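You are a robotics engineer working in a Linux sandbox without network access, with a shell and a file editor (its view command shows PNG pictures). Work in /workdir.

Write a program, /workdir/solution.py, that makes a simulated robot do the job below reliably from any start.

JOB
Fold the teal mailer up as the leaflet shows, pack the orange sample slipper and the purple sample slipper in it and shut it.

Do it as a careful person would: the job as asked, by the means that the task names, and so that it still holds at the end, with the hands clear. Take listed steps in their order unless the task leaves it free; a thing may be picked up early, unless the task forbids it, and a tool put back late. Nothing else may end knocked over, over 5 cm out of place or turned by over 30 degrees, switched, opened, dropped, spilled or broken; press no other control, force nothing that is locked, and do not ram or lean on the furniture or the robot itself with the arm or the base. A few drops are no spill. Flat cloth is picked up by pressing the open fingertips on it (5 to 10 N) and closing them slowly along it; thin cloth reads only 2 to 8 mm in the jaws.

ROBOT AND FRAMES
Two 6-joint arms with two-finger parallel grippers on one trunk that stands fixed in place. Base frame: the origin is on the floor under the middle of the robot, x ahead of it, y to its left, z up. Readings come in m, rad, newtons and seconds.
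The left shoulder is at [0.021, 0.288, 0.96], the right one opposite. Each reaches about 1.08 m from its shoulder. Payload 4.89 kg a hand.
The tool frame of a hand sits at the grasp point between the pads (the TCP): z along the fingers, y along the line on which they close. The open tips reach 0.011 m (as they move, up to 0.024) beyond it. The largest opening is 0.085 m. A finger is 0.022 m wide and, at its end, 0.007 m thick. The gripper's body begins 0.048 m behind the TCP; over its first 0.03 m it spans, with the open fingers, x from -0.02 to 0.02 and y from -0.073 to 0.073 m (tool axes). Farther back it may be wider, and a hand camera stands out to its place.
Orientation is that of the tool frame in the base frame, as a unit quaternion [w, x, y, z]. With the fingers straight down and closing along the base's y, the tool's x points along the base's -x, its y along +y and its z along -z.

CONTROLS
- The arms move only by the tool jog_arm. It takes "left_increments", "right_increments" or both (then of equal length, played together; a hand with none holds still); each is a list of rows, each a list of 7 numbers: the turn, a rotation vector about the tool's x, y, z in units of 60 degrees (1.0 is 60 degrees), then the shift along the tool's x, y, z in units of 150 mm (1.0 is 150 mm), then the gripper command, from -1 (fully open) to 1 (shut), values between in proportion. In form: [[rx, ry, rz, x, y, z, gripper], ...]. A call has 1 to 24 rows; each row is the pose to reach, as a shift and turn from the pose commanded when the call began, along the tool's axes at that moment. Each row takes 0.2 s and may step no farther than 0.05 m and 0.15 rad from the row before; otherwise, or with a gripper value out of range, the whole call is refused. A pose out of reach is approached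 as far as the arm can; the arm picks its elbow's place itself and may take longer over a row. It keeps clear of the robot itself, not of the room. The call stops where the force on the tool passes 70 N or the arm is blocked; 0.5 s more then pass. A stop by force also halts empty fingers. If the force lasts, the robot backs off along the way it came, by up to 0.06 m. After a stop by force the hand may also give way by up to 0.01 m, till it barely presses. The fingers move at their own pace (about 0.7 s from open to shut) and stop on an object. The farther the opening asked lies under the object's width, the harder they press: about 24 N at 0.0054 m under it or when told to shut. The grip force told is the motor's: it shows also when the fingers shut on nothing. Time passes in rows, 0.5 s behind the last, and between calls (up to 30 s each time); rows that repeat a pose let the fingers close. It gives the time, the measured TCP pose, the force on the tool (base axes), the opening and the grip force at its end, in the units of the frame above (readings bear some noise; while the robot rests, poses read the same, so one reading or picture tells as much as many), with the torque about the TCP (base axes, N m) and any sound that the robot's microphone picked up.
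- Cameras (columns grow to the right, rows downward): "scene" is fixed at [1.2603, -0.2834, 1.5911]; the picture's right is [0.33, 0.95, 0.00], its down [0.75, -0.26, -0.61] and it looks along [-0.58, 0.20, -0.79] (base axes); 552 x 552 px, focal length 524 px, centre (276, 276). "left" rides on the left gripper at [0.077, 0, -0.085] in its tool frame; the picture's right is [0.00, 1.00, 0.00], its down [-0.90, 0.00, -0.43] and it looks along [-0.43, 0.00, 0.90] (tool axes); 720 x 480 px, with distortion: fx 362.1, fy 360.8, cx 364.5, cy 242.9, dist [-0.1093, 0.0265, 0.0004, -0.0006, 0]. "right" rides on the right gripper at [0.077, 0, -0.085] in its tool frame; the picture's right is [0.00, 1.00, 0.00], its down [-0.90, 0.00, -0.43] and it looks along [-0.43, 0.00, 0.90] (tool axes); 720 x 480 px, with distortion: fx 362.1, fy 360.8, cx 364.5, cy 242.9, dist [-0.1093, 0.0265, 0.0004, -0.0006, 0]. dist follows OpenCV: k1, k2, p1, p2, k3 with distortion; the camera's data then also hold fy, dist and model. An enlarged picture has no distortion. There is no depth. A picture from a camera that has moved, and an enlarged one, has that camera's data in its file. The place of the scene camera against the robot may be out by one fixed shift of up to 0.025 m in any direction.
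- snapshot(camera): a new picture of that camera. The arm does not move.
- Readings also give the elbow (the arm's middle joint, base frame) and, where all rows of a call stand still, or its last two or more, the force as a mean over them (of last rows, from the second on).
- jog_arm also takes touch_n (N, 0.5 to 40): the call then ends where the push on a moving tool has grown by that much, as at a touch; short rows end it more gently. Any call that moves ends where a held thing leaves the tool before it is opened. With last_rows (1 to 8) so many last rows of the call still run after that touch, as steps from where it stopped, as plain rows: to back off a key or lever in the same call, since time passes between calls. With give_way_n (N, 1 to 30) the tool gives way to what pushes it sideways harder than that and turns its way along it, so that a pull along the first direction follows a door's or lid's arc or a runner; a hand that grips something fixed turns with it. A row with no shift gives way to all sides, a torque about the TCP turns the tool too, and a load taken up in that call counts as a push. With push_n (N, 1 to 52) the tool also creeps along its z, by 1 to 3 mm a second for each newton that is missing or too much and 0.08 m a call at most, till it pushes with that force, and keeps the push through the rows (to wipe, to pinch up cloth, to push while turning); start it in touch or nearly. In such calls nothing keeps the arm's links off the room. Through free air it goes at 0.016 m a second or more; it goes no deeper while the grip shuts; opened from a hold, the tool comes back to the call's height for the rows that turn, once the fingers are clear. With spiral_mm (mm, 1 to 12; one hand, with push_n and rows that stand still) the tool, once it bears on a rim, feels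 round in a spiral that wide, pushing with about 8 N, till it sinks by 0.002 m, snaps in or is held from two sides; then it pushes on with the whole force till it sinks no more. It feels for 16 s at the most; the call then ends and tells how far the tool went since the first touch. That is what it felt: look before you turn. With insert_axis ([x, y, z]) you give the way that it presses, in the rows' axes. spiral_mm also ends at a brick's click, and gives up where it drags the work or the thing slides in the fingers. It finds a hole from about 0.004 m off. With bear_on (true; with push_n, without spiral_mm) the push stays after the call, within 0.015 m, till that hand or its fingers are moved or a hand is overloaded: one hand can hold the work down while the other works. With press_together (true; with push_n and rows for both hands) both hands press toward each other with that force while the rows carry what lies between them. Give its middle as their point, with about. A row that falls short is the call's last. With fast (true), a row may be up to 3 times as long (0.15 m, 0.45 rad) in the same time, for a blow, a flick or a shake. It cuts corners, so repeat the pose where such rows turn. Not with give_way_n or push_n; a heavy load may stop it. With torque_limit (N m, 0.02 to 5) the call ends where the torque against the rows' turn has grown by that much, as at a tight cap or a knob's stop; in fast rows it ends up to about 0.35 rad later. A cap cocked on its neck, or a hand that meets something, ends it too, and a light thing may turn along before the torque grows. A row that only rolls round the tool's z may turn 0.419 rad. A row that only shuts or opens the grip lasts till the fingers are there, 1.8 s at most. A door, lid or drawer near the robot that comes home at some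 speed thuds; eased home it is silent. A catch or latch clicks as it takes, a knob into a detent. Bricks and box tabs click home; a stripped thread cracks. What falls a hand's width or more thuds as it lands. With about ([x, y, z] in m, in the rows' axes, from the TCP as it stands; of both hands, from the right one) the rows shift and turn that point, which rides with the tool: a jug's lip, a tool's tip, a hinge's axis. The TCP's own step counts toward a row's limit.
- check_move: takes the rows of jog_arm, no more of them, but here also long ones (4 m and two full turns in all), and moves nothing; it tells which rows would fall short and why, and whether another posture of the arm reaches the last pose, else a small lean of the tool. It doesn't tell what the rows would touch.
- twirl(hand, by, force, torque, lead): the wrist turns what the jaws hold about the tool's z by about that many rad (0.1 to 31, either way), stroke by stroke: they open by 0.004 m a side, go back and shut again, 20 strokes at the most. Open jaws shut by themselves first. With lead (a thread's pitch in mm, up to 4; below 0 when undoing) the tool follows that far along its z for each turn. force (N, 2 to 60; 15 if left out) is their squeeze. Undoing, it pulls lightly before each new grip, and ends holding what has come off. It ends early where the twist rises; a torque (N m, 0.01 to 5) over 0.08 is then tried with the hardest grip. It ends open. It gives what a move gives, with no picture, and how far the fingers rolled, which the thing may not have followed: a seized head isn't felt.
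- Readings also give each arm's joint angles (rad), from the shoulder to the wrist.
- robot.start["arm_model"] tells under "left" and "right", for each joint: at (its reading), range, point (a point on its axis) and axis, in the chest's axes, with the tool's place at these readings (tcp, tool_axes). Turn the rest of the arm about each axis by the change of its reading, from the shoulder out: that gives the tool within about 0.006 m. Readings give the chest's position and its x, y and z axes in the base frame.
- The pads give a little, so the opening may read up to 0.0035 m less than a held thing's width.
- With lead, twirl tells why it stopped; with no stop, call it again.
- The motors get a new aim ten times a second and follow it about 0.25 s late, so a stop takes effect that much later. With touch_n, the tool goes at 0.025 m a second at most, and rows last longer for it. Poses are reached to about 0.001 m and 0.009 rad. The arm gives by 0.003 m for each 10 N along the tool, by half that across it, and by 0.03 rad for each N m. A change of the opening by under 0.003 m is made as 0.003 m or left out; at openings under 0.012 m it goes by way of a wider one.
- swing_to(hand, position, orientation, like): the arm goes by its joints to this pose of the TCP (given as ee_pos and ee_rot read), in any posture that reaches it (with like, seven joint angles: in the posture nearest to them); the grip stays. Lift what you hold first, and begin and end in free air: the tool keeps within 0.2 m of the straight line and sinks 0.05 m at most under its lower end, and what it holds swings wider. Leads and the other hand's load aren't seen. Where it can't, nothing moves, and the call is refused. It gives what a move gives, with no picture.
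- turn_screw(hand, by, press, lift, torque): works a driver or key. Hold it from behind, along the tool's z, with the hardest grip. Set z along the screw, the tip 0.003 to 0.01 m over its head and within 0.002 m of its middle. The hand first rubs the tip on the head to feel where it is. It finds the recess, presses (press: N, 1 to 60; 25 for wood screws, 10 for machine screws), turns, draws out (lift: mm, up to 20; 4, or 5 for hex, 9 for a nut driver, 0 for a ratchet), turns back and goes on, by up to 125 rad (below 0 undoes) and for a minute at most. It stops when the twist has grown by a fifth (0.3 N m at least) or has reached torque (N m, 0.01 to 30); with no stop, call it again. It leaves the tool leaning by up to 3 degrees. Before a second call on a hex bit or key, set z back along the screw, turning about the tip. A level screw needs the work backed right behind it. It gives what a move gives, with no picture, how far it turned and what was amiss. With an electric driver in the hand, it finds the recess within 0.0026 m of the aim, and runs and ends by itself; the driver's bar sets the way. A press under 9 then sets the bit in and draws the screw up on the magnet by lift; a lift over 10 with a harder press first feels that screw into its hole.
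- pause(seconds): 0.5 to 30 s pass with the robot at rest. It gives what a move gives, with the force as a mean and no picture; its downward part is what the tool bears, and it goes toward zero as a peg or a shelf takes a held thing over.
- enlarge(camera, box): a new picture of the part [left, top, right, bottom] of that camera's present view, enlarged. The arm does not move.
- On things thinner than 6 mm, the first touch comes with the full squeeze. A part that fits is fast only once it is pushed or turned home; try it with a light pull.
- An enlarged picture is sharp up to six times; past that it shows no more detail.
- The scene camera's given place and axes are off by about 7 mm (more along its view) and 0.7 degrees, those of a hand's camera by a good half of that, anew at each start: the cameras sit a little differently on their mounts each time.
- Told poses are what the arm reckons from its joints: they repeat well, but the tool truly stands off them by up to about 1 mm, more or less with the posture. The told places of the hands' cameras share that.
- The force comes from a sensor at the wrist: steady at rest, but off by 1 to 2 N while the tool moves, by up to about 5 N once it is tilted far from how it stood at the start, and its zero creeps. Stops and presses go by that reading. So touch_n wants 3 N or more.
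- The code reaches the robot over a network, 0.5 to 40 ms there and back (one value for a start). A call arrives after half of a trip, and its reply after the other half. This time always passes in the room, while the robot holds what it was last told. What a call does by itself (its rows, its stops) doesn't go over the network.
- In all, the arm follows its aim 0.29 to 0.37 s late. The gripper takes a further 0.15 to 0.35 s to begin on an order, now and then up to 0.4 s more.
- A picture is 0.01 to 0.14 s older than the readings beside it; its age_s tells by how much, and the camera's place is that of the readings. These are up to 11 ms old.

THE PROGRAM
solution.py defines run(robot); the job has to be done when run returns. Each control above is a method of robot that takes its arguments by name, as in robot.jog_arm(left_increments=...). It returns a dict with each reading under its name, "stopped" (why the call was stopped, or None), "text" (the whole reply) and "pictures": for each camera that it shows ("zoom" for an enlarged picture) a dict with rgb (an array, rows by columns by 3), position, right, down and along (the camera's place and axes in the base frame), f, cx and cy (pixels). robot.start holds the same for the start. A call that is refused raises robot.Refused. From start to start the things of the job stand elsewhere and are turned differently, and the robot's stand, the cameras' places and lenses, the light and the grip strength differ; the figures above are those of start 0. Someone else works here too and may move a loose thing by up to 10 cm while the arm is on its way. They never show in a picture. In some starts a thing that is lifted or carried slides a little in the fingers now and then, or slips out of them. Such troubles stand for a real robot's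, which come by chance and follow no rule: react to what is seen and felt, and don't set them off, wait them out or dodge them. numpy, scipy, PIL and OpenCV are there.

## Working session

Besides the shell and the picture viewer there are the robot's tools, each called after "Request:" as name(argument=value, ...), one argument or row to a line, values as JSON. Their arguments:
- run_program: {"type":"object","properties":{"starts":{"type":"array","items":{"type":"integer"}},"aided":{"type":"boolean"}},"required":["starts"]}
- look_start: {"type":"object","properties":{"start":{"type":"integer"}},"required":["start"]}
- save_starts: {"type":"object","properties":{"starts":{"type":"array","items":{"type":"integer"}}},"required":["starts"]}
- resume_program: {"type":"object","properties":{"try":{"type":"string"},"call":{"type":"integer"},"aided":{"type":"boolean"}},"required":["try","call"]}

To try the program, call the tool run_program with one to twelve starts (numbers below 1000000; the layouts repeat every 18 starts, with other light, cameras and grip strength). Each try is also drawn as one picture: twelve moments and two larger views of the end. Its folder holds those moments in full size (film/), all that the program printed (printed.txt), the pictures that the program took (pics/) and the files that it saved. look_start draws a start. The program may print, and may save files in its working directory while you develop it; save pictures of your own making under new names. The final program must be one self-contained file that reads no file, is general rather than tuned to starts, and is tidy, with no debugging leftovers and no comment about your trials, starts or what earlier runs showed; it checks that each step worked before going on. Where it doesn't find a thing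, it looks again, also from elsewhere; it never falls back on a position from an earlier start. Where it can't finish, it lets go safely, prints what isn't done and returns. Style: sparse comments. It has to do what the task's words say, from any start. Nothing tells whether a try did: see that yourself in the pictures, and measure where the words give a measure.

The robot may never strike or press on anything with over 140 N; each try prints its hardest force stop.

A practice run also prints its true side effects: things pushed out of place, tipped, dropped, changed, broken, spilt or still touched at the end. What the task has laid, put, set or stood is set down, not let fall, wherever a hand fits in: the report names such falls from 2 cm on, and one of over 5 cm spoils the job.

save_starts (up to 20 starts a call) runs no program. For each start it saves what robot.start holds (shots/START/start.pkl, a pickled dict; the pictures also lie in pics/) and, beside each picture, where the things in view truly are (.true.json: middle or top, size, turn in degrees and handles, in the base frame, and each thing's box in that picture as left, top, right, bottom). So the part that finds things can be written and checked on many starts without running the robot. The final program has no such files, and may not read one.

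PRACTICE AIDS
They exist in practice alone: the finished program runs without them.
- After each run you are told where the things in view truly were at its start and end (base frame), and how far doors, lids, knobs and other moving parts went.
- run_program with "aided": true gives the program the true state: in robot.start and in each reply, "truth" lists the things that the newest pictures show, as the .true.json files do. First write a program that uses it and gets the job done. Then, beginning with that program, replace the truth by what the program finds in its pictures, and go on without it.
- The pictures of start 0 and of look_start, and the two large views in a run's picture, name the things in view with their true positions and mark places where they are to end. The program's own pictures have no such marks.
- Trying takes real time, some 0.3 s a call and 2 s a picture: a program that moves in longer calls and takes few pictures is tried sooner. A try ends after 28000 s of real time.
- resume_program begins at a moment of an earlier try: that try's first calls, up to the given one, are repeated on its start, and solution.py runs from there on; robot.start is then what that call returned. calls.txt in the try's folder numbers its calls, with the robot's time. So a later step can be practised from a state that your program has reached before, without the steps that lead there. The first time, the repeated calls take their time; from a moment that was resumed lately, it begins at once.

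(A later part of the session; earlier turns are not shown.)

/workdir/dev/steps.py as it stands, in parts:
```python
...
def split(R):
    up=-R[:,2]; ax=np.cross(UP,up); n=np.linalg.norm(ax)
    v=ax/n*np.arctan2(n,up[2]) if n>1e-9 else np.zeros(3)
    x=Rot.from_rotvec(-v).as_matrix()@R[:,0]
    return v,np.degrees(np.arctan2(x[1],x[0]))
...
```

```bash
cd /workdir && sed -n 72,160p src/b_motion.py
```

```text
        local = apply(np.linalg.inv(self.box), points)
        near = length(local - [0, 40, 0]) < 400
        if "box" not in skip:
            card = card_distance(local[near], panel_frames(folds or self.folds), skip)
            nearest[near] = np.minimum(nearest[near], card)
        return nearest

    def support(self, points):
        """How far points lie inside the table's free edges."""
        return apply(np.linalg.inv(self.corner), points)[..., :2].min(-1)


class Motion:
    """Moves the hands. Poses are given in the base frame."""

    def __init__(self, robot):
        self.robot, self.reading, self.world = robot, robot.start, World()
        chest = np.array(robot.start["chest position"]) * 1000
        self.arms = {h: Arm(robot.start["arm_model"][h], chest) for h in HANDS}
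        self.aim = {h: self.measured(h) for h in HANDS}
        self.random, self.clicks = np.random.default_rng(0), 0

    def call(self, name, **arguments):
        reply = getattr(self.robot, name)(**arguments)
        self.clicks += reply["text"].partition("heard")[2].count("click")
        if "left_ee_pos" in reply:
            self.reading = reply
        return reply

    def tool(self, h):
        w, x, y, z = self.reading[h + "_ee_rot"]
        return frame(np.array(self.reading[h + "_ee_pos"]) * 1000, Rotation.from_quat([x, y, z, w]).as_matrix())

    def width(self, h):
        return float(np.clip(self.reading[h + "_width"] * 1000, 0, 85))

    def holding(self, h):
        return self.width(h) > self.aim[h][6] + 0.8 and self.reading[h + "_grasp_force"] > 2.5

    def measured(self, h):
        T, width = self.tool(h), self.width(h)
        return pose_from_axes(T[:3, 3] + T[:3, 2] * finger_length(width), T[:3, :3], width)

    def force(self, h):
        return np.array(self.reading.get(h + "_mean force", self.reading[h + "_ft_force"]))

    def rows(self, paths, step, degrees):
        """Cuts the hands' paths, which have as many poses each, into rows of like timing."""
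        full = {}
        for h, path in paths.items():
            full[h] = np.vstack([self.aim[h], path])
            full[h][:, 5] = np.unwrap(full[h][:, 5], period=360)
        counts = 1
        for path in full.values():
            shift, turned = np.diff(tcp_of(path)[0], axis=0), np.diff(path[:, 3:6], axis=0)
            angle = length(turned[:, :2]) + np.abs(turned[:, 2])
            counts = np.maximum(counts, np.ceil(np.maximum(length(shift) / step, angle / degrees) - 1e-6))
        return {h: np.concatenate([a + (b - a) * (np.arange(1, n + 1) / n)[:, None]
                                   for a, b, n in zip(path[:-1], path[1:], counts)]) for h, path in full.items()}

    def play(self, paths, step=40, degrees=7.5, rest=0, loose=False, **options):
        """Runs the paths and tells whether a touch ended them. With loose, what slides out of the fingers may go."""
        rows = {h: np.vstack([r] + [r[-1]] * rest) for h, r in self.rows(paths, step, degrees).items()}
        count = len(rows[next(iter(rows))])
        for first in range(0, count, 24):
            increments = {}
            for h in rows:
                part = rows[h][first:first + 24]
                (tcp, R), (tcp0, R0) = tcp_of(part), tcp_of(self.aim[h])
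                increments[h + "_increments"] = np.c_[
                    Rotation.from_matrix(R0.T @ R).as_rotvec() / (np.pi / 3), (tcp - tcp0) @ R0 / 150,
                    np.clip(1 - 2 * part[:, 6] / 85, -1, 1)].tolist()
            reply = self.call("jog_arm", **increments, **options)
            self.aim.update({h: r[first:first + 24][-1] for h, r in rows.items()})
            why = reply["stopped"] or "out of reach" * ("out of reach" in reply["text"])
            if why:
                wanted = dict(self.aim)
                for h in HANDS:
                    self.adopt(h)
                if "as much as was asked" in why:
                    return True
                if "left the tool" not in why or not (loose or any(map(self.holding, rows))):
                    raise Trouble(f"a move was stopped ({why})")
                done = first + int(re.search(r"\d+", why)[0])
                remaining = {h: rows[h][min(done, count - 1):] if h in rows else wanted[h][None] for h in HANDS}
                return self.play(remaining, step, degrees, 0, loose and count > 1, **options)
        return False

    def adopt(self, h):
```

```bash
cd /workdir && cat src/g_steps.py src/j_job.py
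```

```text
from f_sight import *


LIFT_STOPS = (3, 7, 11, 15, 20, 25, 31, 38, 46, 55, 65, 75, 85)
SWAYS = ({"front": 94, "back": 98}, {"front": 82, "back": 82})


def inside(sx):
    return [(sx * x, y) for x in (0, 20, 40) for y in (-25, -10, 5)]


def beside(sx):
    return [(sx * x, y) for x in (145, 158) for y in (-25, -10)]


def side_work():
    return np.vstack([side_edge(1).path(70), roll_path()])


class Folding(Sight):
    """The folds. The hand h works on the mailer's side of the same name while the other one holds it."""

    def on(self, path, h="right"):
        return carried(self.world.box, mirrored(path, SIGN[h]))

    def felt(self, h, zero):
        return (self.force(h) - zero) @ self.world.box[:3, :3]

    def nudge(self, h, by, width=None, **options):
        self.shift(h, self.world.box[:3, :3] @ by, width, **options)

    def expect(self, h, **folds):
        self.world.folds.update({f"{h} {name}".replace("_", " "): angle for name, angle in folds.items()})

    def best_hold(self, h, spots, work, states):
        """The pose for holding the card down that leaves most room, also to the other hand on its path."""
        leans = [(0, 0)] + [(lean, towards) for lean in (12, 22, 32) for towards in range(0, 360, 45)]
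        poses = np.array([pose([x, y, 0], camera, *lean) for x, y in spots for camera in range(0, 360, 45)
                          for lean in leans])
        poses[:, 2] = CARD + np.abs(tool_axes(poses)[:, 2, :2]) @ [11, 4.5]
        room = np.minimum(22.0, self.world.support(self.on(poses)[:, :3]) - 15)
        for state in states:
            k = room > 0
            if k.any():
                room[k] = np.minimum(room[k], self.clearance(
                    h, self.on(poses[k]), None, {**self.world.folds, **state}, ("base",), True))
        theirs = self.arms[OTHER[h]].solve(resample(work, 30, 20))[2].reshape(-1, 4)
        theirs, best = theirs[theirs[:, 3] > 8.5], (-np.inf, poses[0])
        room -= length(poses[:, 3:5]) / 10
        for i in np.argsort(-room):
            if room[i] <= max(best[0], -5):
                break
            gap = gap_between(self.arms[h].solve(self.on(poses[i]))[2], theirs) - 5
            best = max(best, (min(room[i], gap), poses[i]), key=lambda found: found[0])
        return best[1], best[0]

    def hold(self, h, spots, force, work, states=({},)):
        p, room = self.best_hold(h, spots, work, states)
        if room < -3:
            raise Trouble("no room to hold the mailer down")
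        self.press(h, self.on(p), force)

    def press(self, h, p, force):
        """Presses on the card with the shut fingertips, without pushing it sideways."""
        self.travel(h, moved(p, UP * 8))
        self.confirm()
        zero = self.force(h)
        self.nudge(h, -UP * (8.5 + force / 4), step=6)
        for _ in range(5):
            f = self.felt(h, zero)
            if length(f[:2]) < 2.5 and abs(f[2] - force) < 0.1 * force + 1:
                return
            self.nudge(h, np.r_[f[:2] / 3, np.clip((f[2] - force) / 2.1, -9, 9)], step=6)
        if abs(self.felt(h, zero)[2] - force) > 0.3 * force:
            raise Trouble("the card is not held down")

    def let_go(self, h):
        p = self.aim[h].copy()
        p[:3] = self.measured(h)[:3]
        self.go(h, moved(p, UP * 2), moved(p, UP * 12), step=8)

    def bite(self, h, touch, normal, force):
        """Feels for the table beside a card's edge, then creeps against the edge until it presses with this force."""
        self.travel(h, moved(touch, normal * 7 + UP * 9))
        zero = self.force(h)
        self.shift(h, -UP * 11, step=5, rest=1)
        self.shift(h, UP * max(self.force(h)[2] - zero[2] - 1.5, 0) / 2.6 - normal * 3.5, step=4, rest=1)
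        sliding, f = self.force(h), 0
        while f < force and (touch - self.aim[h])[:3] @ normal < 4 + force / 1.5:
            self.shift(h, -normal * np.clip((force - f) / 2.5, 1, 1.5 if f < 2 else 3))
            f = (self.force(h) - sliding) @ normal
        if f < 0.4 * force:
            raise Trouble("the card's edge is not where it was seen")
        return zero

    def lift_edge(self, h, edge, force, stops, bowing=0):
        """Carries a flap's free edge up by friction, pressing it towards its crease all the way."""
        last, reach = edge.state(self.world.folds)
        if last < 2:
            last, reach = 0, edge.reach
        touch = edge.finger(last, reach)
        zero = self.bite(h, self.on(touch), self.world.box[:3, :3] @ edge.normal, force - 1)
        offset = apply(np.linalg.inv(self.world.box), self.aim[h][:3]) - touch[:3]
        reach, offset = reach + offset @ edge.out, offset - edge.out * (offset @ edge.out)
        for a in [a for a in stops if a > last + 2]:
            f, before = self.felt(h, zero), reach
            if f @ edge.normal < 0.2 * force * cos(last):
                raise Trouble("the flap slipped off the finger")
            wanted = min(force, np.interp(last, [20, 45], [force, 7]))
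            reach -= np.clip((wanted - f @ (edge.normal * cos(last) + UP * sin(last))) / 2.8, -0.6, 1.5)
            reach -= bowing * (a - last) * np.interp(a, [0, 20, 46, 60], [0, 1, 1, 0])
            angles = np.union1d(np.linspace(last, a, int(np.ceil((a - last) / 5)) + 1), edge.hand_over.clip(last, a))
            way = [edge.finger(b, np.interp(b, [last, a], [before, reach])) for b in angles[1:]]
            self.go(h, self.on(moved(way, offset)), step=6, degrees=3)
            last = a
        return reach

    def overfold(self, h, path, first):
        """Folds a wall right over, as far as it goes, so that it springs back to upright."""
        self.travel(h, self.on(path([first]), h)[0])
        zero = self.force(h)
        self.go(h, self.on(path(np.arange(first, 156, 5.0)), h), step=18, rest=1)
        for a in range(160, 201, 5):
            self.go(h, self.on(path([a]), h), step=4)
            if self.felt(h, zero)[2] > (30 if self.measured(h)[2] < self.world.table + 17 else 48):
                break
        self.go(h, self.on(path(np.arange(a, 60, -5.0)), h), step=25)

    def drag(self, h, finger, goal):
        """Slides the flat blank along under one fingertip."""
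        self.give_room(h, resample([self.on(finger), carried(goal, finger)], 50))
        self.press(h, self.on(finger), 33)
        self.shift(h, (goal - self.world.box)[:3, 3], step=15, rest=1)
        self.world.box = goal
        self.let_go(h)

    def fold_front(self, h):
        edge = front_edge(SIGN[h])
        work = np.vstack([self.on(edge.path(55)), self.on(front_path(np.arange(20, 181, 20.0)), h)])
        self.hold(OTHER[h], [(x, y) for x in (-15, 15) for y in (22, 34)], 44, work, ({}, {"front": 160}))
        if self.world.folds["front"] < 17:
            self.lift_edge(h, edge, 15, (9, 35, 55))
            self.nudge(h, edge.out * 45, step=20)
            self.world.folds["front"] = 22
        self.overfold(h, front_path, min(self.world.folds["front"] - 6, 55))
        self.nudge(h, [0, -20, 20])
        self.world.folds["front"] = 88
        for side in HANDS:
            self.expect(side, front_ear=-41)
        self.let_go(OTHER[h])

    def carry(self, h, grip, stops):
        """Takes the mailer by its front wall and slides it through these places."""
        path = [carried(B, grip) for B in stops]
        self.give_room(h, path)
        self.travel(h, self.on(moved(grip, [0, -45 * cos(self.world.folds["front"]), 0], 45)))
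        self.go(h, self.on(grip), rest=4)
        if not CARD / 2 < self.width(h) < 2 * CARD:
            raise Trouble("the front wall is not between the fingers")
        try:
            self.go(h, path, step=15, degrees=4, rest=1)
        finally:
            self.world.move_box(stops[np.argmin(length((np.array(path) - self.aim[h])[:, :3]))])
        self.shift(h, width=40, rest=3, loose=True)
        self.shift(h, UP * 50)

    def lift_back(self, h):
        edge = back_edge(SIGN[h])
        self.hold(OTHER[h], [(SIGN[h] * x, y) for x in (25, 45) for y in (-15, 0)], 34, self.on(edge.path(85)),
                  ({}, {"back": 85, "lid": 12}))
        self.lift_edge(h, edge, 4.5, LIFT_STOPS, 0.1)
        self.go(h, self.on([moved(edge.finger(a), -UP * 12) for a in range(80, 29, -5)]), step=20)
        self.nudge(h, edge.normal * 25)
        self.world.folds["back"] = 40
        self.let_go(OTHER[h])

    def fold_back(self, h):
        first = min(LID_END.state(self.world.folds)[0] - 4, 70)
        states = [{"back": a, "left back ear": e, "right back ear": e}
                  for a, e in ((90, 0), (120, 0), (140, -20), (160, -75))]
        self.hold(OTHER[h], beside(-SIGN[h]), 35, self.on(back_path(np.arange(first, 181, 15.0)), h), states)
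        self.overfold(h, back_path, first)
        self.nudge(h, UP * 40)
        self.world.folds.update(back=92, front=85)
        for side in HANDS:
            self.expect(side, back_ear=-41)
        self.let_go(OTHER[h])

    def fold_ears(self, h):
        self.hold(OTHER[h], inside(-SIGN[h]), 22, self.on(np.vstack([ear_path(1), ear_path(-1)]), h), SWAYS)
        for name, sy in ((h + " back ear", 1), (h + " front ear", -1)):
            if self.world.folds[name] < 80:
                path = self.on(ear_path(sy), h)
                self.travel(h, path[0])
                self.go(h, path, step=15, rest=2)
                self.go(h, path[:-8:-1], moved(path[-8], UP * 45), step=20)
                self.world.folds[name] = 88
        self.let_go(OTHER[h])

    def stand_walls(self, h):
        """Eases the front and back walls in as far as their creases will let them stay."""
        front, back = self.on([pose([50, y, 45], 270) for y in (-110, -77.5)], h), self.on(upright_path(), h)
        self.hold(OTHER[h], beside(-SIGN[h]), 15, np.vstack([front, back]), SWAYS)
        self.travel(h, front[0])
        self.go(h, front, front[0], step=12)
        self.travel(h, back[0])
        self.go(h, back, step=20, rest=2)
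        self.go(h, moved(back[-3], UP * 20), moved(back[-3], UP * 50))
        self.world.folds.update(front=90, back=88)
        self.let_go(OTHER[h])

    def raise_side(self, h):
        edge = side_edge(SIGN[h])
        reach = self.lift_edge(h, edge, 5, LIFT_STOPS[:-4], 0.11)
        path = self.on([moved(edge.finger(a, reach), -UP * np.interp(a, [46, 65], [0, 10])) for a in range(50, 76, 5)])
        self.go(h, path, step=12, rest=2)
        self.go(h, path[::-1], step=20)
        self.nudge(h, [SIGN[h] * 50, 0, 0])
        self.expect(h, wall=27, strip=6, inner=2)

    def roll_side(self, h):
        """Rolls the inner wall over and down, and rocks the pinched walls until the tabs find their slots."""
        def pinch(width, lean, asked=0):
            return self.on(pose([102 - width / 2, 0, 14 + width / 2 * sin(lean)], 270, lean, 0, asked), h)

        path = self.on(roll_path(self.world.folds[h + " strip"] + self.world.folds[h + " inner"] > 70), h)
        self.travel(h, path[0])
        self.nudge(OTHER[h], UP * 7)
        self.go(h, path[:-4], step=15)
        self.go(h, path[-4:], step=8, loose=True)
        self.go(h, pinch(29, 0, 29), rest=1, loose=True)
        for lean in (0, 0, 9, 0, 6, -1, 4, 0):
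            width = self.width(h)
            self.go(h, pinch(max(width - 5, 11), lean, (width - 9) * (width > 21.5)), degrees=3, rest=2, loose=True)
        for width in (14, 17, 30):
            self.shift(h, width=width, rest=2, loose=True)
        self.nudge(h, UP * 55)

    def fold_side(self, h):
        self.hold(OTHER[h], inside(-SIGN[h]), 30, self.on(side_work(), h), SWAYS)
        if side_edge(SIGN[h]).state(self.world.folds)[0] < 22:
            self.raise_side(h)
        self.clicks = 0
        self.roll_side(h)
        ridge = self.on(pose([97, 0, 68], 270), h)
        self.go(h, moved(ridge, UP * 12), rest=3)
        self.go(h, moved(ridge, -UP * 8), step=6, rest=1)
        self.go(h, moved(ridge, UP * 12))
        self.expect(h, **dict.fromkeys(("wall", "strip", "inner"), 90 if self.clicks else 50))
        self.let_go(OTHER[h])

    def fold_wing(self, h):
        self.press(OTHER[h], self.on(WALL_TOP, h), 28)
        path = self.on(wing_path(), h)
        self.travel(h, path[0])
        self.go(h, path, step=12, rest=2)
        self.go(h, path[:-9:-1], step=20)
        self.nudge(h, [SIGN[h] * 30, -10, 20])
        self.expect(h, wing=90)
        self.let_go(OTHER[h])

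    def back_up(self, h):
        """Stands the other hand behind the back wall, so that the mailer cannot slide away."""
        self.travel(OTHER[h], self.on(moved(BACKSTOP, [0, 8, 0]), h))
        self.confirm()
        self.go(OTHER[h], self.on(BACKSTOP, h))

    def fold_tuck(self, h):
        self.back_up(h)
        path = self.on(tuck_path(self.world.folds["lid"] + self.world.folds["back"] - 90), h)
        self.travel(h, path[0])
        self.go(h, path[1:], step=8, rest=1)
        self.go(h, path[:4:-1], moved(path[5], UP * 40), step=15)
        self.world.folds.update(lid=15, tuck=55)

    def shut_lid(self, h):
        if self.world.folds["tuck"] < 35:
            self.fold_tuck(h)
        else:
            self.back_up(h)
        path = self.on(shutting_path(0), h)
        self.travel(h, moved(path[0], UP * 10), ("lid", "tuck"))
        for p in path:
            self.go(h, p, step=8, loose=True)
        self.nudge(h, -UP * 9, step=4)
        self.nudge(h, UP * 30, width=0)
        self.world.folds.update(lid=90, tuck=90)
        self.go(h, self.on(moved(LID_TOP, UP * 30)))
        self.go(h, self.on([moved(LID_TOP, UP * z) for z in (4, -7)]), step=6, rest=1)
        self.nudge(h, UP * 60)
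        self.nudge(OTHER[h], [0, 15, 10])
from i_pack import *


FOLDS = ([(task, (h,)) for task in ("ears", "side", "wing") for h in HANDS]
         + [(task, HANDS) for task in ("lift back", "back", "stand", "shut")])
FRONT_UP = {"front": 90, "left front ear": -45, "right front ear": -45}


def swept(places, folds):
    """Balls that cover the mailer's edges in these places."""
    points = np.vstack([apply(B, card_outline(folds)) for B in places])
    return np.c_[points, np.full(len(points), 10)]


class Job(Packing):
    """Takes the leaflet's steps one by one, and looks after each move whether it has done what it should."""

    def __init__(self, robot):
        super().__init__(robot)
        self.todo, self.place, self.first_place, self.space = FOLDS, None, None, None

    def attempt(self, what, action):
        try:
            action()
            return True
        except (Trouble, self.robot.Refused) as trouble:
            print(f"{what}: {trouble}")
            self.come_free()
            return False

    def step(self, what, done, action, tries=5):
        for _ in range(tries):
            if done():
                return True
            self.attempt(what, action)
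            if not any(self.attempt("looking", self.look) for _ in range(3)):
                return False
        return done()

    def come_free(self):
        """Loosens both hands from what they touch and draws them back a little."""
        for h in self.highest_first():
            if self.aim[h][2] < self.world.table + 280:
                with contextlib.suppress(Trouble, self.robot.Refused):
                    if self.width(h) > 1.5:
                        self.shift(h, width=min(self.width(h) + 22, 85), rest=3, loose=True)
                    self.go(h, backed(np.r_[self.measured(h)[:3] + UP * 4, self.aim[h][3:]], 25), step=10, loose=True)
                    self.adopt(h)

    def far_slippers(self):
        return [name for name, T in self.world.slippers.items() if length(T[:2, 3]) > 780]

    def clear_away(self, balls, names=SLIPPERS, gap=-5):
        """Sets aside a slipper that lies among these balls, and tells whether there was one."""
        for name in names:
            room = slipper_gap(self.world.slippers[name], balls[:, :3]) - balls[:, 3]
            if room.min() < gap and not self.world.packed(name):
                self.set_aside(name, np.vstack([balls, self.space]))
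                return True
        return False

    def lay_out(self):
        """Decides where the front wall is folded and where all the rest."""
        self.place = self.working_place(FOLDS, self.far_slippers())
        self.first_place, (_, _, stops) = self.front_place(self.place, self.far_slippers())
        self.space = np.vstack([swept(between(self.world.box, self.first_place, 6), {}), swept(stops, FRONT_UP),
                                self.working_space(self.first_place, [("front", ("right",))]),
                                self.working_space(self.place, FOLDS)])

    def begin(self):
        """Makes room, slides the blank within reach or folds its front wall, whichever is next."""
        if self.place is None or apart(self.first_place, self.world.box) > 25:
            self.lay_out()
        if self.clear_away(self.space, sorted(set(SLIPPERS) - set(self.far_slippers())), 0):
            return
        if apart(self.first_place, self.world.box) > 25:
            self.drag(*self.way_to_drag(self.first_place), self.first_place)
        elif not self.clear_away(self.working_space(self.world.box, [("front", ("right",))])):
            self.fold_front("right")

    def take_to(self, place):
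        h, grip, stops = self.way_to_carry(self.world.box, place, SLIPPERS)[1]
        if not self.clear_away(swept(stops, self.world.folds), gap=-12):
            self.carry(h, grip, stops)

    def fold(self, task, hands, action):
        """Makes one fold, or first moves the mailer or a slipper if it cannot be made as they lie."""
        self.todo = [entry for entry in self.todo if entry != (task, hands)]
        self.space = np.vstack([self.working_space(self.world.box, self.todo + [(task, hands)]),
                                swept([self.world.box], self.world.folds)])
        ease, h = max((min(self.ease_of(task, h, [self.world.box])[0], 25), h) for h in hands)
        place = self.working_place([(task, hands)] * 6 + self.todo, SLIPPERS) if ease < 0 else self.world.box
        if apart(place, self.world.box) > 15:
            self.take_to(place)
        elif not self.clear_away(self.working_space(place, [(task, (h,))])):
            action(h)

    def fold_side(self, h):
        folds = self.world.folds
        if min(folds["front"], folds["back"]) < 86 and folds[OTHER[h] + " wall"] < 10:
            self.attempt("standing the walls upright", lambda: self.stand_walls(h))
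        super().fold_side(h)

    def pack_next(self):
        self.pack(next(name for name in SLIPPERS if not self.stowed(name)))

    def steps(self):
        world = self.world

        def folding(what, creases, angle, task, hands, action):
            return (what, lambda: min(world.folds[name] for name in creases) > angle,
                    lambda: self.fold(task, hands, action))

        yield "feeling for the table", lambda: self.calibration is None, self.feel_table
        yield "folding the front wall", lambda: world.folds["front"] > 84, self.begin, 11
        yield "turning the mailer", lambda: apart(self.place, world.box) < 25, lambda: self.take_to(self.place)
        yield ("lifting the back wall", lambda: LID_END.state(world.folds)[0] > 22,
               lambda: self.fold("lift back", HANDS, self.lift_back))
        yield folding("folding the back wall", ["back"], 85, "back", HANDS, self.fold_back)
        for h in HANDS:
            ears = [h + " front ear", h + " back ear"]
            yield folding(f"folding the {h} ears", ears, 78, "ears", (h,), self.fold_ears)
        yield folding("standing the walls upright", ["front", "back"], 85, "stand", HANDS, self.stand_walls)
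        for h in HANDS:
            side = [h + " wall", h + " strip", h + " inner"]
            yield folding(f"folding the {h} side", side, 80, "side", (h,), self.fold_side)
        yield "packing the slippers", lambda: all(map(self.stowed, SLIPPERS)), self.pack_next, 16
        for h in HANDS:
            yield folding(f"folding the {h} wing", [h + " wing"], 83, "wing", (h,), self.fold_wing)
        yield folding("shutting the lid", ["lid"], 85, "shut", HANDS, self.shut_lid)

    def work(self):
        """Does the job and gives the steps that are left undone."""
        steps = list(self.steps())
        if any(self.attempt("finding the things", lambda: self.survey(lookout)) for lookout in LOOKOUTS):
            while steps and self.step(*steps[0]):
                steps.pop(0)
        return [what for what, *_ in steps]


def run(robot):
    undone = Job(robot).work()
    print("Not done: " + ", ".join(undone) if undone else "The mailer is folded, packed and shut.")
```

```bash
cd /workdir && ls runs/066_start114 runs/066_start114/pics | tr '\n' ' '; cat runs/066_start114/printed.txt; wc -l runs/066_start11[46]/calls.txt runs/066_start122/calls.txt; head -c 1500 runs/066_start114/calls.txt
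```

```text
runs/066_start114: calls.txt film film.png pics printed.txt solution.py  runs/066_start114/pics: 000_left.json 000_left.png 000_right.json 000_right.png 000_scene.json 000_scene.png 002_scene.json 002_scene.png 003_left.json 003_left.png 004_right.json 004_right.png 007_left.json 007_left.png 009_left.json 009_left.png 013_right.json 013_right.png 016_right.json 016_right.png 018_left.json 018_left.png 019_right.json 019_right.png 020_zoom.json 020_zoom.png 023_left.json 023_left.png 024_right.json 024_right.png 025_zoom.json 025_zoom.png 031_left.json 031_left.png 032_right.json 032_right.png 033_zoom.json 033_zoom.png 036_left.json 036_left.png 037_right.json 037_right.png 038_zoom.json 038_zoom.png 052_left.json 052_left.png 053_right.json 053_right.png 054_zoom.json 054_zoom.png 057_left.json 057_left.png 058_right.json 058_right.png 059_zoom.json 059_zoom.png 069_left.json 069_left.png 070_right.json 070_right.png 071_zoom.json 071_zoom.png 074_left.json 074_left.png 075_right.json 075_right.png 076_zoom.json 076_zoom.png 112_left.json 112_left.png 113_right.json 113_right.png 114_zoom.json 114_zoom.png 126_left.json 126_left.png 127_right.json 127_right.png 128_zoom.json 128_zoom.png 131_left.json 131_left.png 132_right.json 132_right.png 133_zoom.json 133_zoom.png 166_left.json 166_left.png 167_right.json 167_right.png 168_zoom.json 168_zoom.png 170_left.json 170_left.png 171_right.json 171_right.png 172_zoom.json 172_zoom.png 195_left.json 195_left.png 196_right.json 196_right.png 197_zoom.json 197_zoom.png 200_left.json 200_left.png 202_left.json 202_left.png 205_right.json 205_right.png 208_right.json 208_right.png 210_left.json 210_left.png 211_right.json 211_right.png 212_zoom.json 212_zoom.png 215_left.json 215_left.png 216_right.json 216_right.png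 217_zoom.json 217_zoom.png 237_left.json 237_left.png 238_right.json 238_right.png 239_zoom.json 239_zoom.png 241_left.json 241_left.png 243_left.json 243_left.png 247_right.json 247_right.png 249_right.json 249_right.png 251_left.json 251_left.png 252_right.json 252_right.png 253_zoom.json 253_zoom.png 257_left.json 257_left.png 258_right.json 258_right.png 259_zoom.json 259_zoom.png 279_left.json 279_left.png 280_right.json 280_right.png 281_zoom.json 281_zoom.png 284_left.json 284_left.png 285_right.json 285_right.png 286_zoom.json 286_zoom.png 305_left.json 305_left.png 306_right.json 306_right.png 307_zoom.json 307_zoom.png 309_left.json 309_left.png 310_right.json 310_right.png 311_zoom.json 311_zoom.png 331_left.json 331_left.png 332_right.json 332_right.png 333_zoom.json 333_zoom.png 335_left.json 335_left.png 337_left.json 337_left.png 340_right.json 340_right.png 343_right.json 343_right.png 345_left.json 345_left.png 346_right.json 346_right.png 347_zoom.json 347_zoom.png Not done: folding the back wall, folding the left ears, folding the right ears, standing the walls upright, folding the left side, folding the right side, packing the slippers, folding the left wing, folding the right wing, shutting the lid
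  305 runs/066_start114/calls.txt
  354 runs/066_start116/calls.txt
  320 runs/066_start122/calls.txt
  979 total
1 3.2 s jog_arm
2 3.2 s snapshot
3 3.3 s snapshot
4 3.4 s snapshot
5 15.0 s jog_arm
6 15.0 s snapshot
7 19.3 s jog_arm
8 19.3 s snapshot
9 23.2 s jog_arm
10 27.3 s jog_arm
11 27.3 s snapshot
12 32.8 s jog_arm
13 32.9 s snapshot
14 36.8 s jog_arm
15 36.8 s snapshot
16 36.9 s snapshot
17 36.9 s enlarge
18 48.1 s jog_arm
19 48.1 s snapshot
20 48.1 s snapshot
21 48.2 s enlarge
22 50.3 s jog_arm
23 51.4 s jog_arm
24 52.2 s jog_arm
25 57.0 s jog_arm
26 57.0 s snapshot
27 57.1 s snapshot
28 57.2 s enlarge
29 64.5 s jog_arm
30 64.6 s snapshot
31 64.6 s snapshot
32 64.7 s enlarge
33 66.4 s jog_arm
34 67.5 s jog_arm
35 70.0 s jog_arm
36 71.0 s jog_arm
37 74.7 s jog_arm
38 76.2 s jog_arm
39 77.6 s jog_arm
40 78.9 s jog_arm
41 80.1 s jog_arm
42 84.4 s jog_arm
43 84.5 s snapshot
44 84.5 s snapshot
45 84.6 s enlarge
46 90.5 s jog_arm
47 90.5 s snapshot
48 90.6 s snapshot
49 90.7 s enlarge
50 92.0 s jog_arm
51 93.1 s jog_arm
52 93.9 s jog_arm
53 95.2 s jog_arm
54 96.8 s jog_arm
55 98.3 s jog_arm
56 103.0 s jog_arm
57 103.0 s snapshot
58 103.1 s snapshot
59 103.1 s enlarge
60 108.8 s jog_arm
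61 108.8 s snapshot
62 108.9 s snapshot
63 109.0 s enlarge
64 110.5 s jog_arm
65 111.6 s jog_arm
66 112.5 s jog_arm
67 113.3 s jog_arm
68 117.3 s jog_arm
69 118.8 s jog_arm
70 119.8 s jog_arm
71 120.7 s jog_arm
72 121.5 s jog_arm
73 122.4 s jog_arm
74 123.2 s jog_arm
75 124.1 s jog_arm
76 126.4 s jog_arm
77 128.2 s jog_arm
78 129.7 s jog_arm
79 131.0 s jog_arm
80 133.0 s jog_arm
81 138.4 s jog_arm
82 140
```

View /workdir/runs/066_start114/film.png

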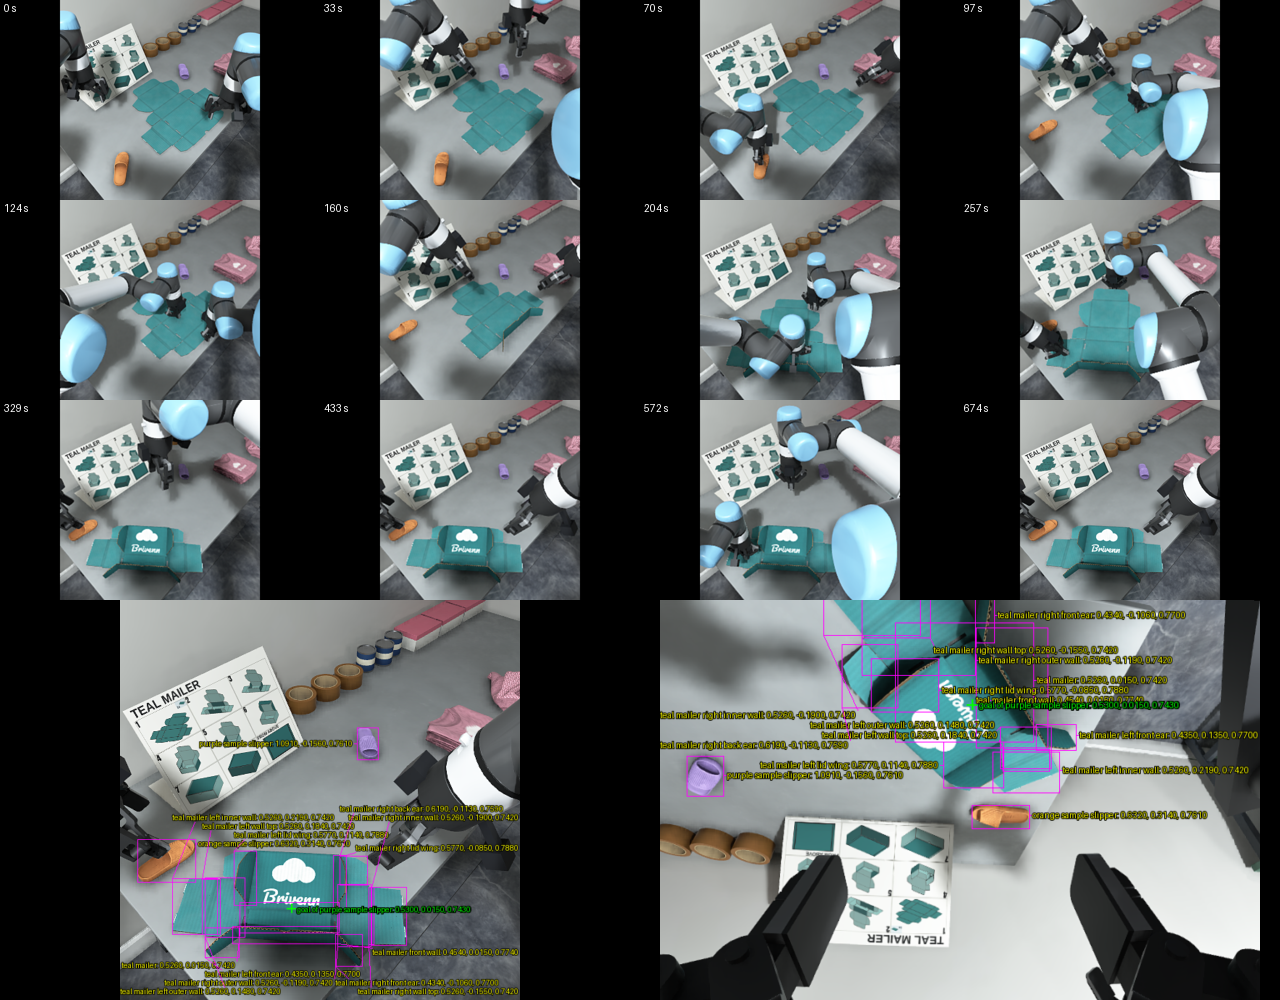

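```bash
cd /workdir && cat dev/mont.py dev/build.py dev/resume.py dev/devtools.py; ls dev
```

```text
import sys,glob
from PIL import Image, ImageDraw
# mont.py run [cols] [size] ids...
run=glob.glob(f'/workdir/runs/{int(sys.argv[1]):03d}_*')[0]
cols=int(sys.argv[2]); size=int(sys.argv[3]); ids=sys.argv[4:]
fs=sorted(glob.glob(run+'/pics/*.png'))
if ids and ids[0]=='film': fs=sorted(glob.glob(run+'/film/*.png'))
elif ids and ids[0].startswith('-'): fs=fs[int(ids[0]):]
elif ids: fs=[f for i in ids for f in fs if int(f.split('/')[-1].split('_')[0])==int(i)]
else: fs=[f for f in fs if not f.split('/')[-1].startswith('000')]
ims=[Image.open(f).convert('RGB') for f in fs]
ims=[im.resize((size,int(size*im.size[1]/im.size[0])),Image.LANCZOS) for im in ims]
h=max(im.size[1] for im in ims)
W=Image.new('RGB',(size*min(cols,len(ims)),h*((len(ims)+cols-1)//cols)))
for k,(f,im) in enumerate(zip(fs,ims)):
    ImageDraw.Draw(im).text((3,3),f.split('/')[-1],fill=(255,255,0))
    W.paste(im,(size*(k%cols),h*(k//cols)))
W.save('/workdir/pics/t.png')
# build.py [dev]: solution.py = the parts in src/ joined, or the logging stub
import glob,re,sys
if sys.argv[1:]: s="import sys; sys.path.insert(0,'/workdir/dev')\nfrom %s import run\n"%('aided' if sys.argv[1]=='dev' else sys.argv[1])
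else: s='\n\n\n'.join(re.sub(r'^from [a-j]_\w+ import \*\n','',open(f).read()).strip('\n') for f in sorted(glob.glob('/workdir/src/?_*.py')))+'\n'
open('/workdir/solution.py','w').write(s)
# resume.py RUN START: lists the looks (call numbers); resumed(robot,cls,run,start,k) rebuilds the job there
from aided import *
import glob
def folder(run,start): return sorted(glob.glob(f'/workdir/data/{int(run):03d}_start{start}'))[-1]
class Proxy:
    def __init__(s,robot,start): s._r=robot; s.start=start
    def __getattr__(s,k): return getattr(s._r,k)
def resumed(robot,cls,run,start,k):
    d=folder(run,start); b=cls(Proxy(robot,pickle.load(open(d+'/start.pkl','rb')))); D=pickle.load(open(f'{d}/{k}.pkl','rb'))
    b.world.__dict__.update(D['after']); b.aim=D['aim']; b.__dict__.update(D['job']); b.n=D['n']; b.reading=D['shots'][-1]['reading']
    for n,c in b.cameras.items(): c.seat=D['seats'][n]
    b.scene=b.view('scene'); return b
if __name__=='__main__':
    d=folder(*sys.argv[1:3]); o=[]
    for k in range(len(glob.glob(d+'/*.pkl'))-1):
        D=pickle.load(open(f'{d}/{k}.pkl','rb')); F=D['after']['folds']
        if D['kind']=='look': o.append(f"{k}@{D['n']}"+'s'*int(F['left inner']>80)+'s'*int(F['right inner']>80)+'w'*int(F['left wing']>80)+'w'*int(F['right wing']>80))
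    print(*o)
import sys,inspect; import os; sys.path.insert(0,os.environ.get('SRC','/workdir/src'))
from a_geometry import *
np.set_printoptions(precision=1,suppress=True,linewidth=200)
LOG=None
def log(*a):
    global LOG
    LOG=LOG or open('log.txt','a'); print(*a,file=LOG); LOG.flush()
NAMES={'front wall':('front','F'),'back wall':('back','B'),'lid':('lid','Lid'),'tuck flap':('tuck','Tk')}
for s in ('left','right'):
    for k,v,c in (('front ear','front ear','fe'),('back ear','back ear','be'),('outer wall','wall','O'),('wall top','strip','T'),('inner wall','inner','I'),('lid wing','wing','W')): NAMES[f'{s} {k}']=(f'{s} {v}',s[0]+c)
def true_box(T):
    A=[];C=[]
    for n,p in (('',(0,0)),(' front wall',(0,-67.6)),(' back wall',(0,67.6)),(' left outer wall',(-100.5,0)),(' right outer wall',(100.5,0))):
        t=T.get('teal mailer'+n)
        if t: A.append(p); C.append(np.array(t['pivot' if n else 'centre'][:2])*1000)
    if not A: return None
    A=np.array(A,float);C=np.array(C); a=A-A.mean(0); c=C-C.mean(0)
    y=T['teal mailer']['yaw'] if 'teal mailer' in T else None
    if len(A)>1:
        y2=np.degrees(np.arctan2((a[:,0]*c[:,1]-a[:,1]*c[:,0]).sum(),(a*c).sum())); y=y2 if y is None else y+np.clip(wrap(y2-y),-0.4,0.4)*(len(A)>2)
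    if y is None: return None
    return placed(*(C.mean(0)-turn(UP,y)[:2,:2]@A.mean(0)),739.5,y)
def true_leaflet(t):
    return placed(*(np.array(t['centre'][:2])*1000-96.5*heading(t['yaw']+90)[:2]),739.5,t['yaw'])
def true_slipper(t):
    return placed(*(np.array(t['centre'][:2])*1000),t['centre'][2]*1000-21.5,t['yaw']+90)
class Logged:
    n=0; fresh={}; seen=None
    def note(s,r):
        if s.seen is None: s.seen={}
        s.fresh={t['name']:t for t in r.get('truth',[])}; s.seen.update(s.fresh)
    def angles(s):
        o=' '.join(f"{c}={s.fresh['teal mailer '+k]['now']:.0f}" for k,(v,c) in NAMES.items() if 'teal mailer '+k in s.fresh and abs(s.fresh['teal mailer '+k]['now'])>1.5)
        m=s.fresh.get('teal mailer')
        if m:
            c=apply(np.linalg.inv(s.world.box),np.array(m['centre'])*1000); dy=wrap(m['yaw']-yaw_of(s.world.box))
            if length(c[:2])>1.2 or abs(dy)>0.9 or m['tilt']: o+=f" | BOX {c} {dy:.1f} tilt {m['tilt']}"
        return o
    def call(s,name,**k):
        r=super().call(name,**k); s.n+=1; s.note(r)
        who=[f.function for f in inspect.stack(0)[1:8] if f.function not in ('play','go','shift','call','run','<module>','attempt','_run_code','_run_module_as_main')][:2]
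        o=f"#{s.n} {'<'.join(who)} "
        if name=='jog_arm':
            Bi=np.linalg.inv(s.world.box)
            for h in HANDS:
                f=Bi[:3,:3]@s.force(h)
                if h+'_increments' in k: o+=f"{h[0].upper()}{apply(Bi,s.measured(h)[:3])} f{f} w{s.width(h):.0f} "+(f"g{s.reading[h+'_grasp_force']:.0f} " if s.holding(h) and s.width(h)>25 else '')
                elif length(f)>4: o+=f"({h[0]} f{f.round()}) "
            extra=[l for l in r['text'].split('\n') if not any(l.startswith(p) for p in ("stopped in","stops so far","t:",'left_','right_','chest','left joints allow','right joints allow'))]
            log(o+s.angles(),('STOP '+r['stopped'][:90]) if r['stopped'] else '',*extra)
        else: log(o+name,k.get('camera',''),s.angles())
        return r
    def truth(s,snap=True):
        if snap: s.call('snapshot',camera='scene')
        W=s.world; B=true_box(s.fresh)
        if B is not None: W.box=B
        for k,(v,c) in NAMES.items():
            if 'teal mailer '+k in s.seen: W.folds[v]=s.seen['teal mailer '+k]['now']
        if 'mailer leaflet' in s.seen: W.leaflet=true_leaflet(s.seen['mailer leaflet'])
        for c in ('orange','purple'):
            if c+' sample slipper' in s.seen: W.slippers[c]=true_slipper(s.seen[c+' sample slipper'])
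        log('truth',W.box[:2,3],round(yaw_of(W.box),1))
    def zoom(s,p,half,c='scene'):
        pic=s.robot.start['pictures'].get(c) or s.call('snapshot',camera=c)['pictures'][c]
        d=apply(s.world.box,p)/1000-pic['position']; z=d@pic['along']
        u=pic['cx']+pic['f']*(d@pic['right'])/z; v=pic['cy']+pic['f']*(d@pic['down'])/z; e=half/1000*pic['f']/z
        H,W=pic['rgb'].shape[:2]; u=np.clip(u,e,W-e); v=np.clip(v,e,H-e)
        s.call('enlarge',camera=c,box=[int(u-e),int(v-e),int(u+e),int(v+e)])
__pycache__
a.py
aided.py
build.py
corners.pkl
d.sh
data.py
devtools.py
drops.py
dry.py
dry2.py
ed.py
ends.py
grips.py
hands.py
l.sh
lay.py
lib0.py
mont.py
old_e_steps.py
p.sh
p1.py
packstate.pkl
r.sh
rec.py
redrop.json
resume.py
s_drag.py
s_drop.py
s_grip.py
s_pack.py
s_probe.py
s_redrop.py
sides.py
solution_058.py
solution_066.py
src_051
src_054
src_057
src_058
src_066
stance.py
steps.py
t1.py
t10.py
t11.py
t12.py
t13.py
t14.py
t14.sh
t15.py
t16.py
t2.py
t3.py
t4.py
t5.py
t6.py
t7.py
t8.py
t9.py
top.py
v1.py
v2.py
v3.py
vis0.py
```

```bash
cd /workdir && cat > dev/mz.py <<'EOF'
import sys,glob
from PIL import Image, ImageDraw
# mz.py RUN START kind cols size [from] [to]: pictures of one kind (zoom/left/right) of a try
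run=glob.glob(f'/workdir/runs/{int(sys.argv[1]):03d}_start{sys.argv[2]}')[0]
cols=int(sys.argv[4]); size=int(sys.argv[5]); a=int(sys.argv[6]) if sys.argv[6:] else 0; b=int(sys.argv[7]) if sys.argv[7:] else 9999
fs=sorted(f for k in sys.argv[3].split(',') for f in glob.glob(run+f'/pics/*_{k}.png') if a<=int(f.split('/')[-1].split('_')[0])<=b)
ims=[Image.open(f).convert('RGB') for f in fs]
ims=[im.resize((size,int(size*im.size[1]/im.size[0])),Image.LANCZOS) for im in ims]
h=max(im.size[1] for im in ims)
W=Image.new('RGB',(size*min(cols,len(ims)),h*((len(ims)+cols-1)//cols)))
for k,(f,im) in enumerate(zip(fs,ims)):
    ImageDraw.Draw(im).text((3,3),f.split('/')[-1],fill=(255,255,0))
    W.paste(im,(size*(k%cols),h*(k//cols)))
W.save('/workdir/pics/t.png')
EOF
python3 dev/mz.py 66 114 zoom,left,right 3 480 166 217; cp pics/t.png pics/t1.png; python3 dev/mz.py 66 116 zoom 4 360 150 400; cp pics/t.png pics/t2.png;  python3 dev/mz.py 66 122 zoom 4 360 130 300; cp pics/t.png pics/t3.png
```

```text
(no output)
```

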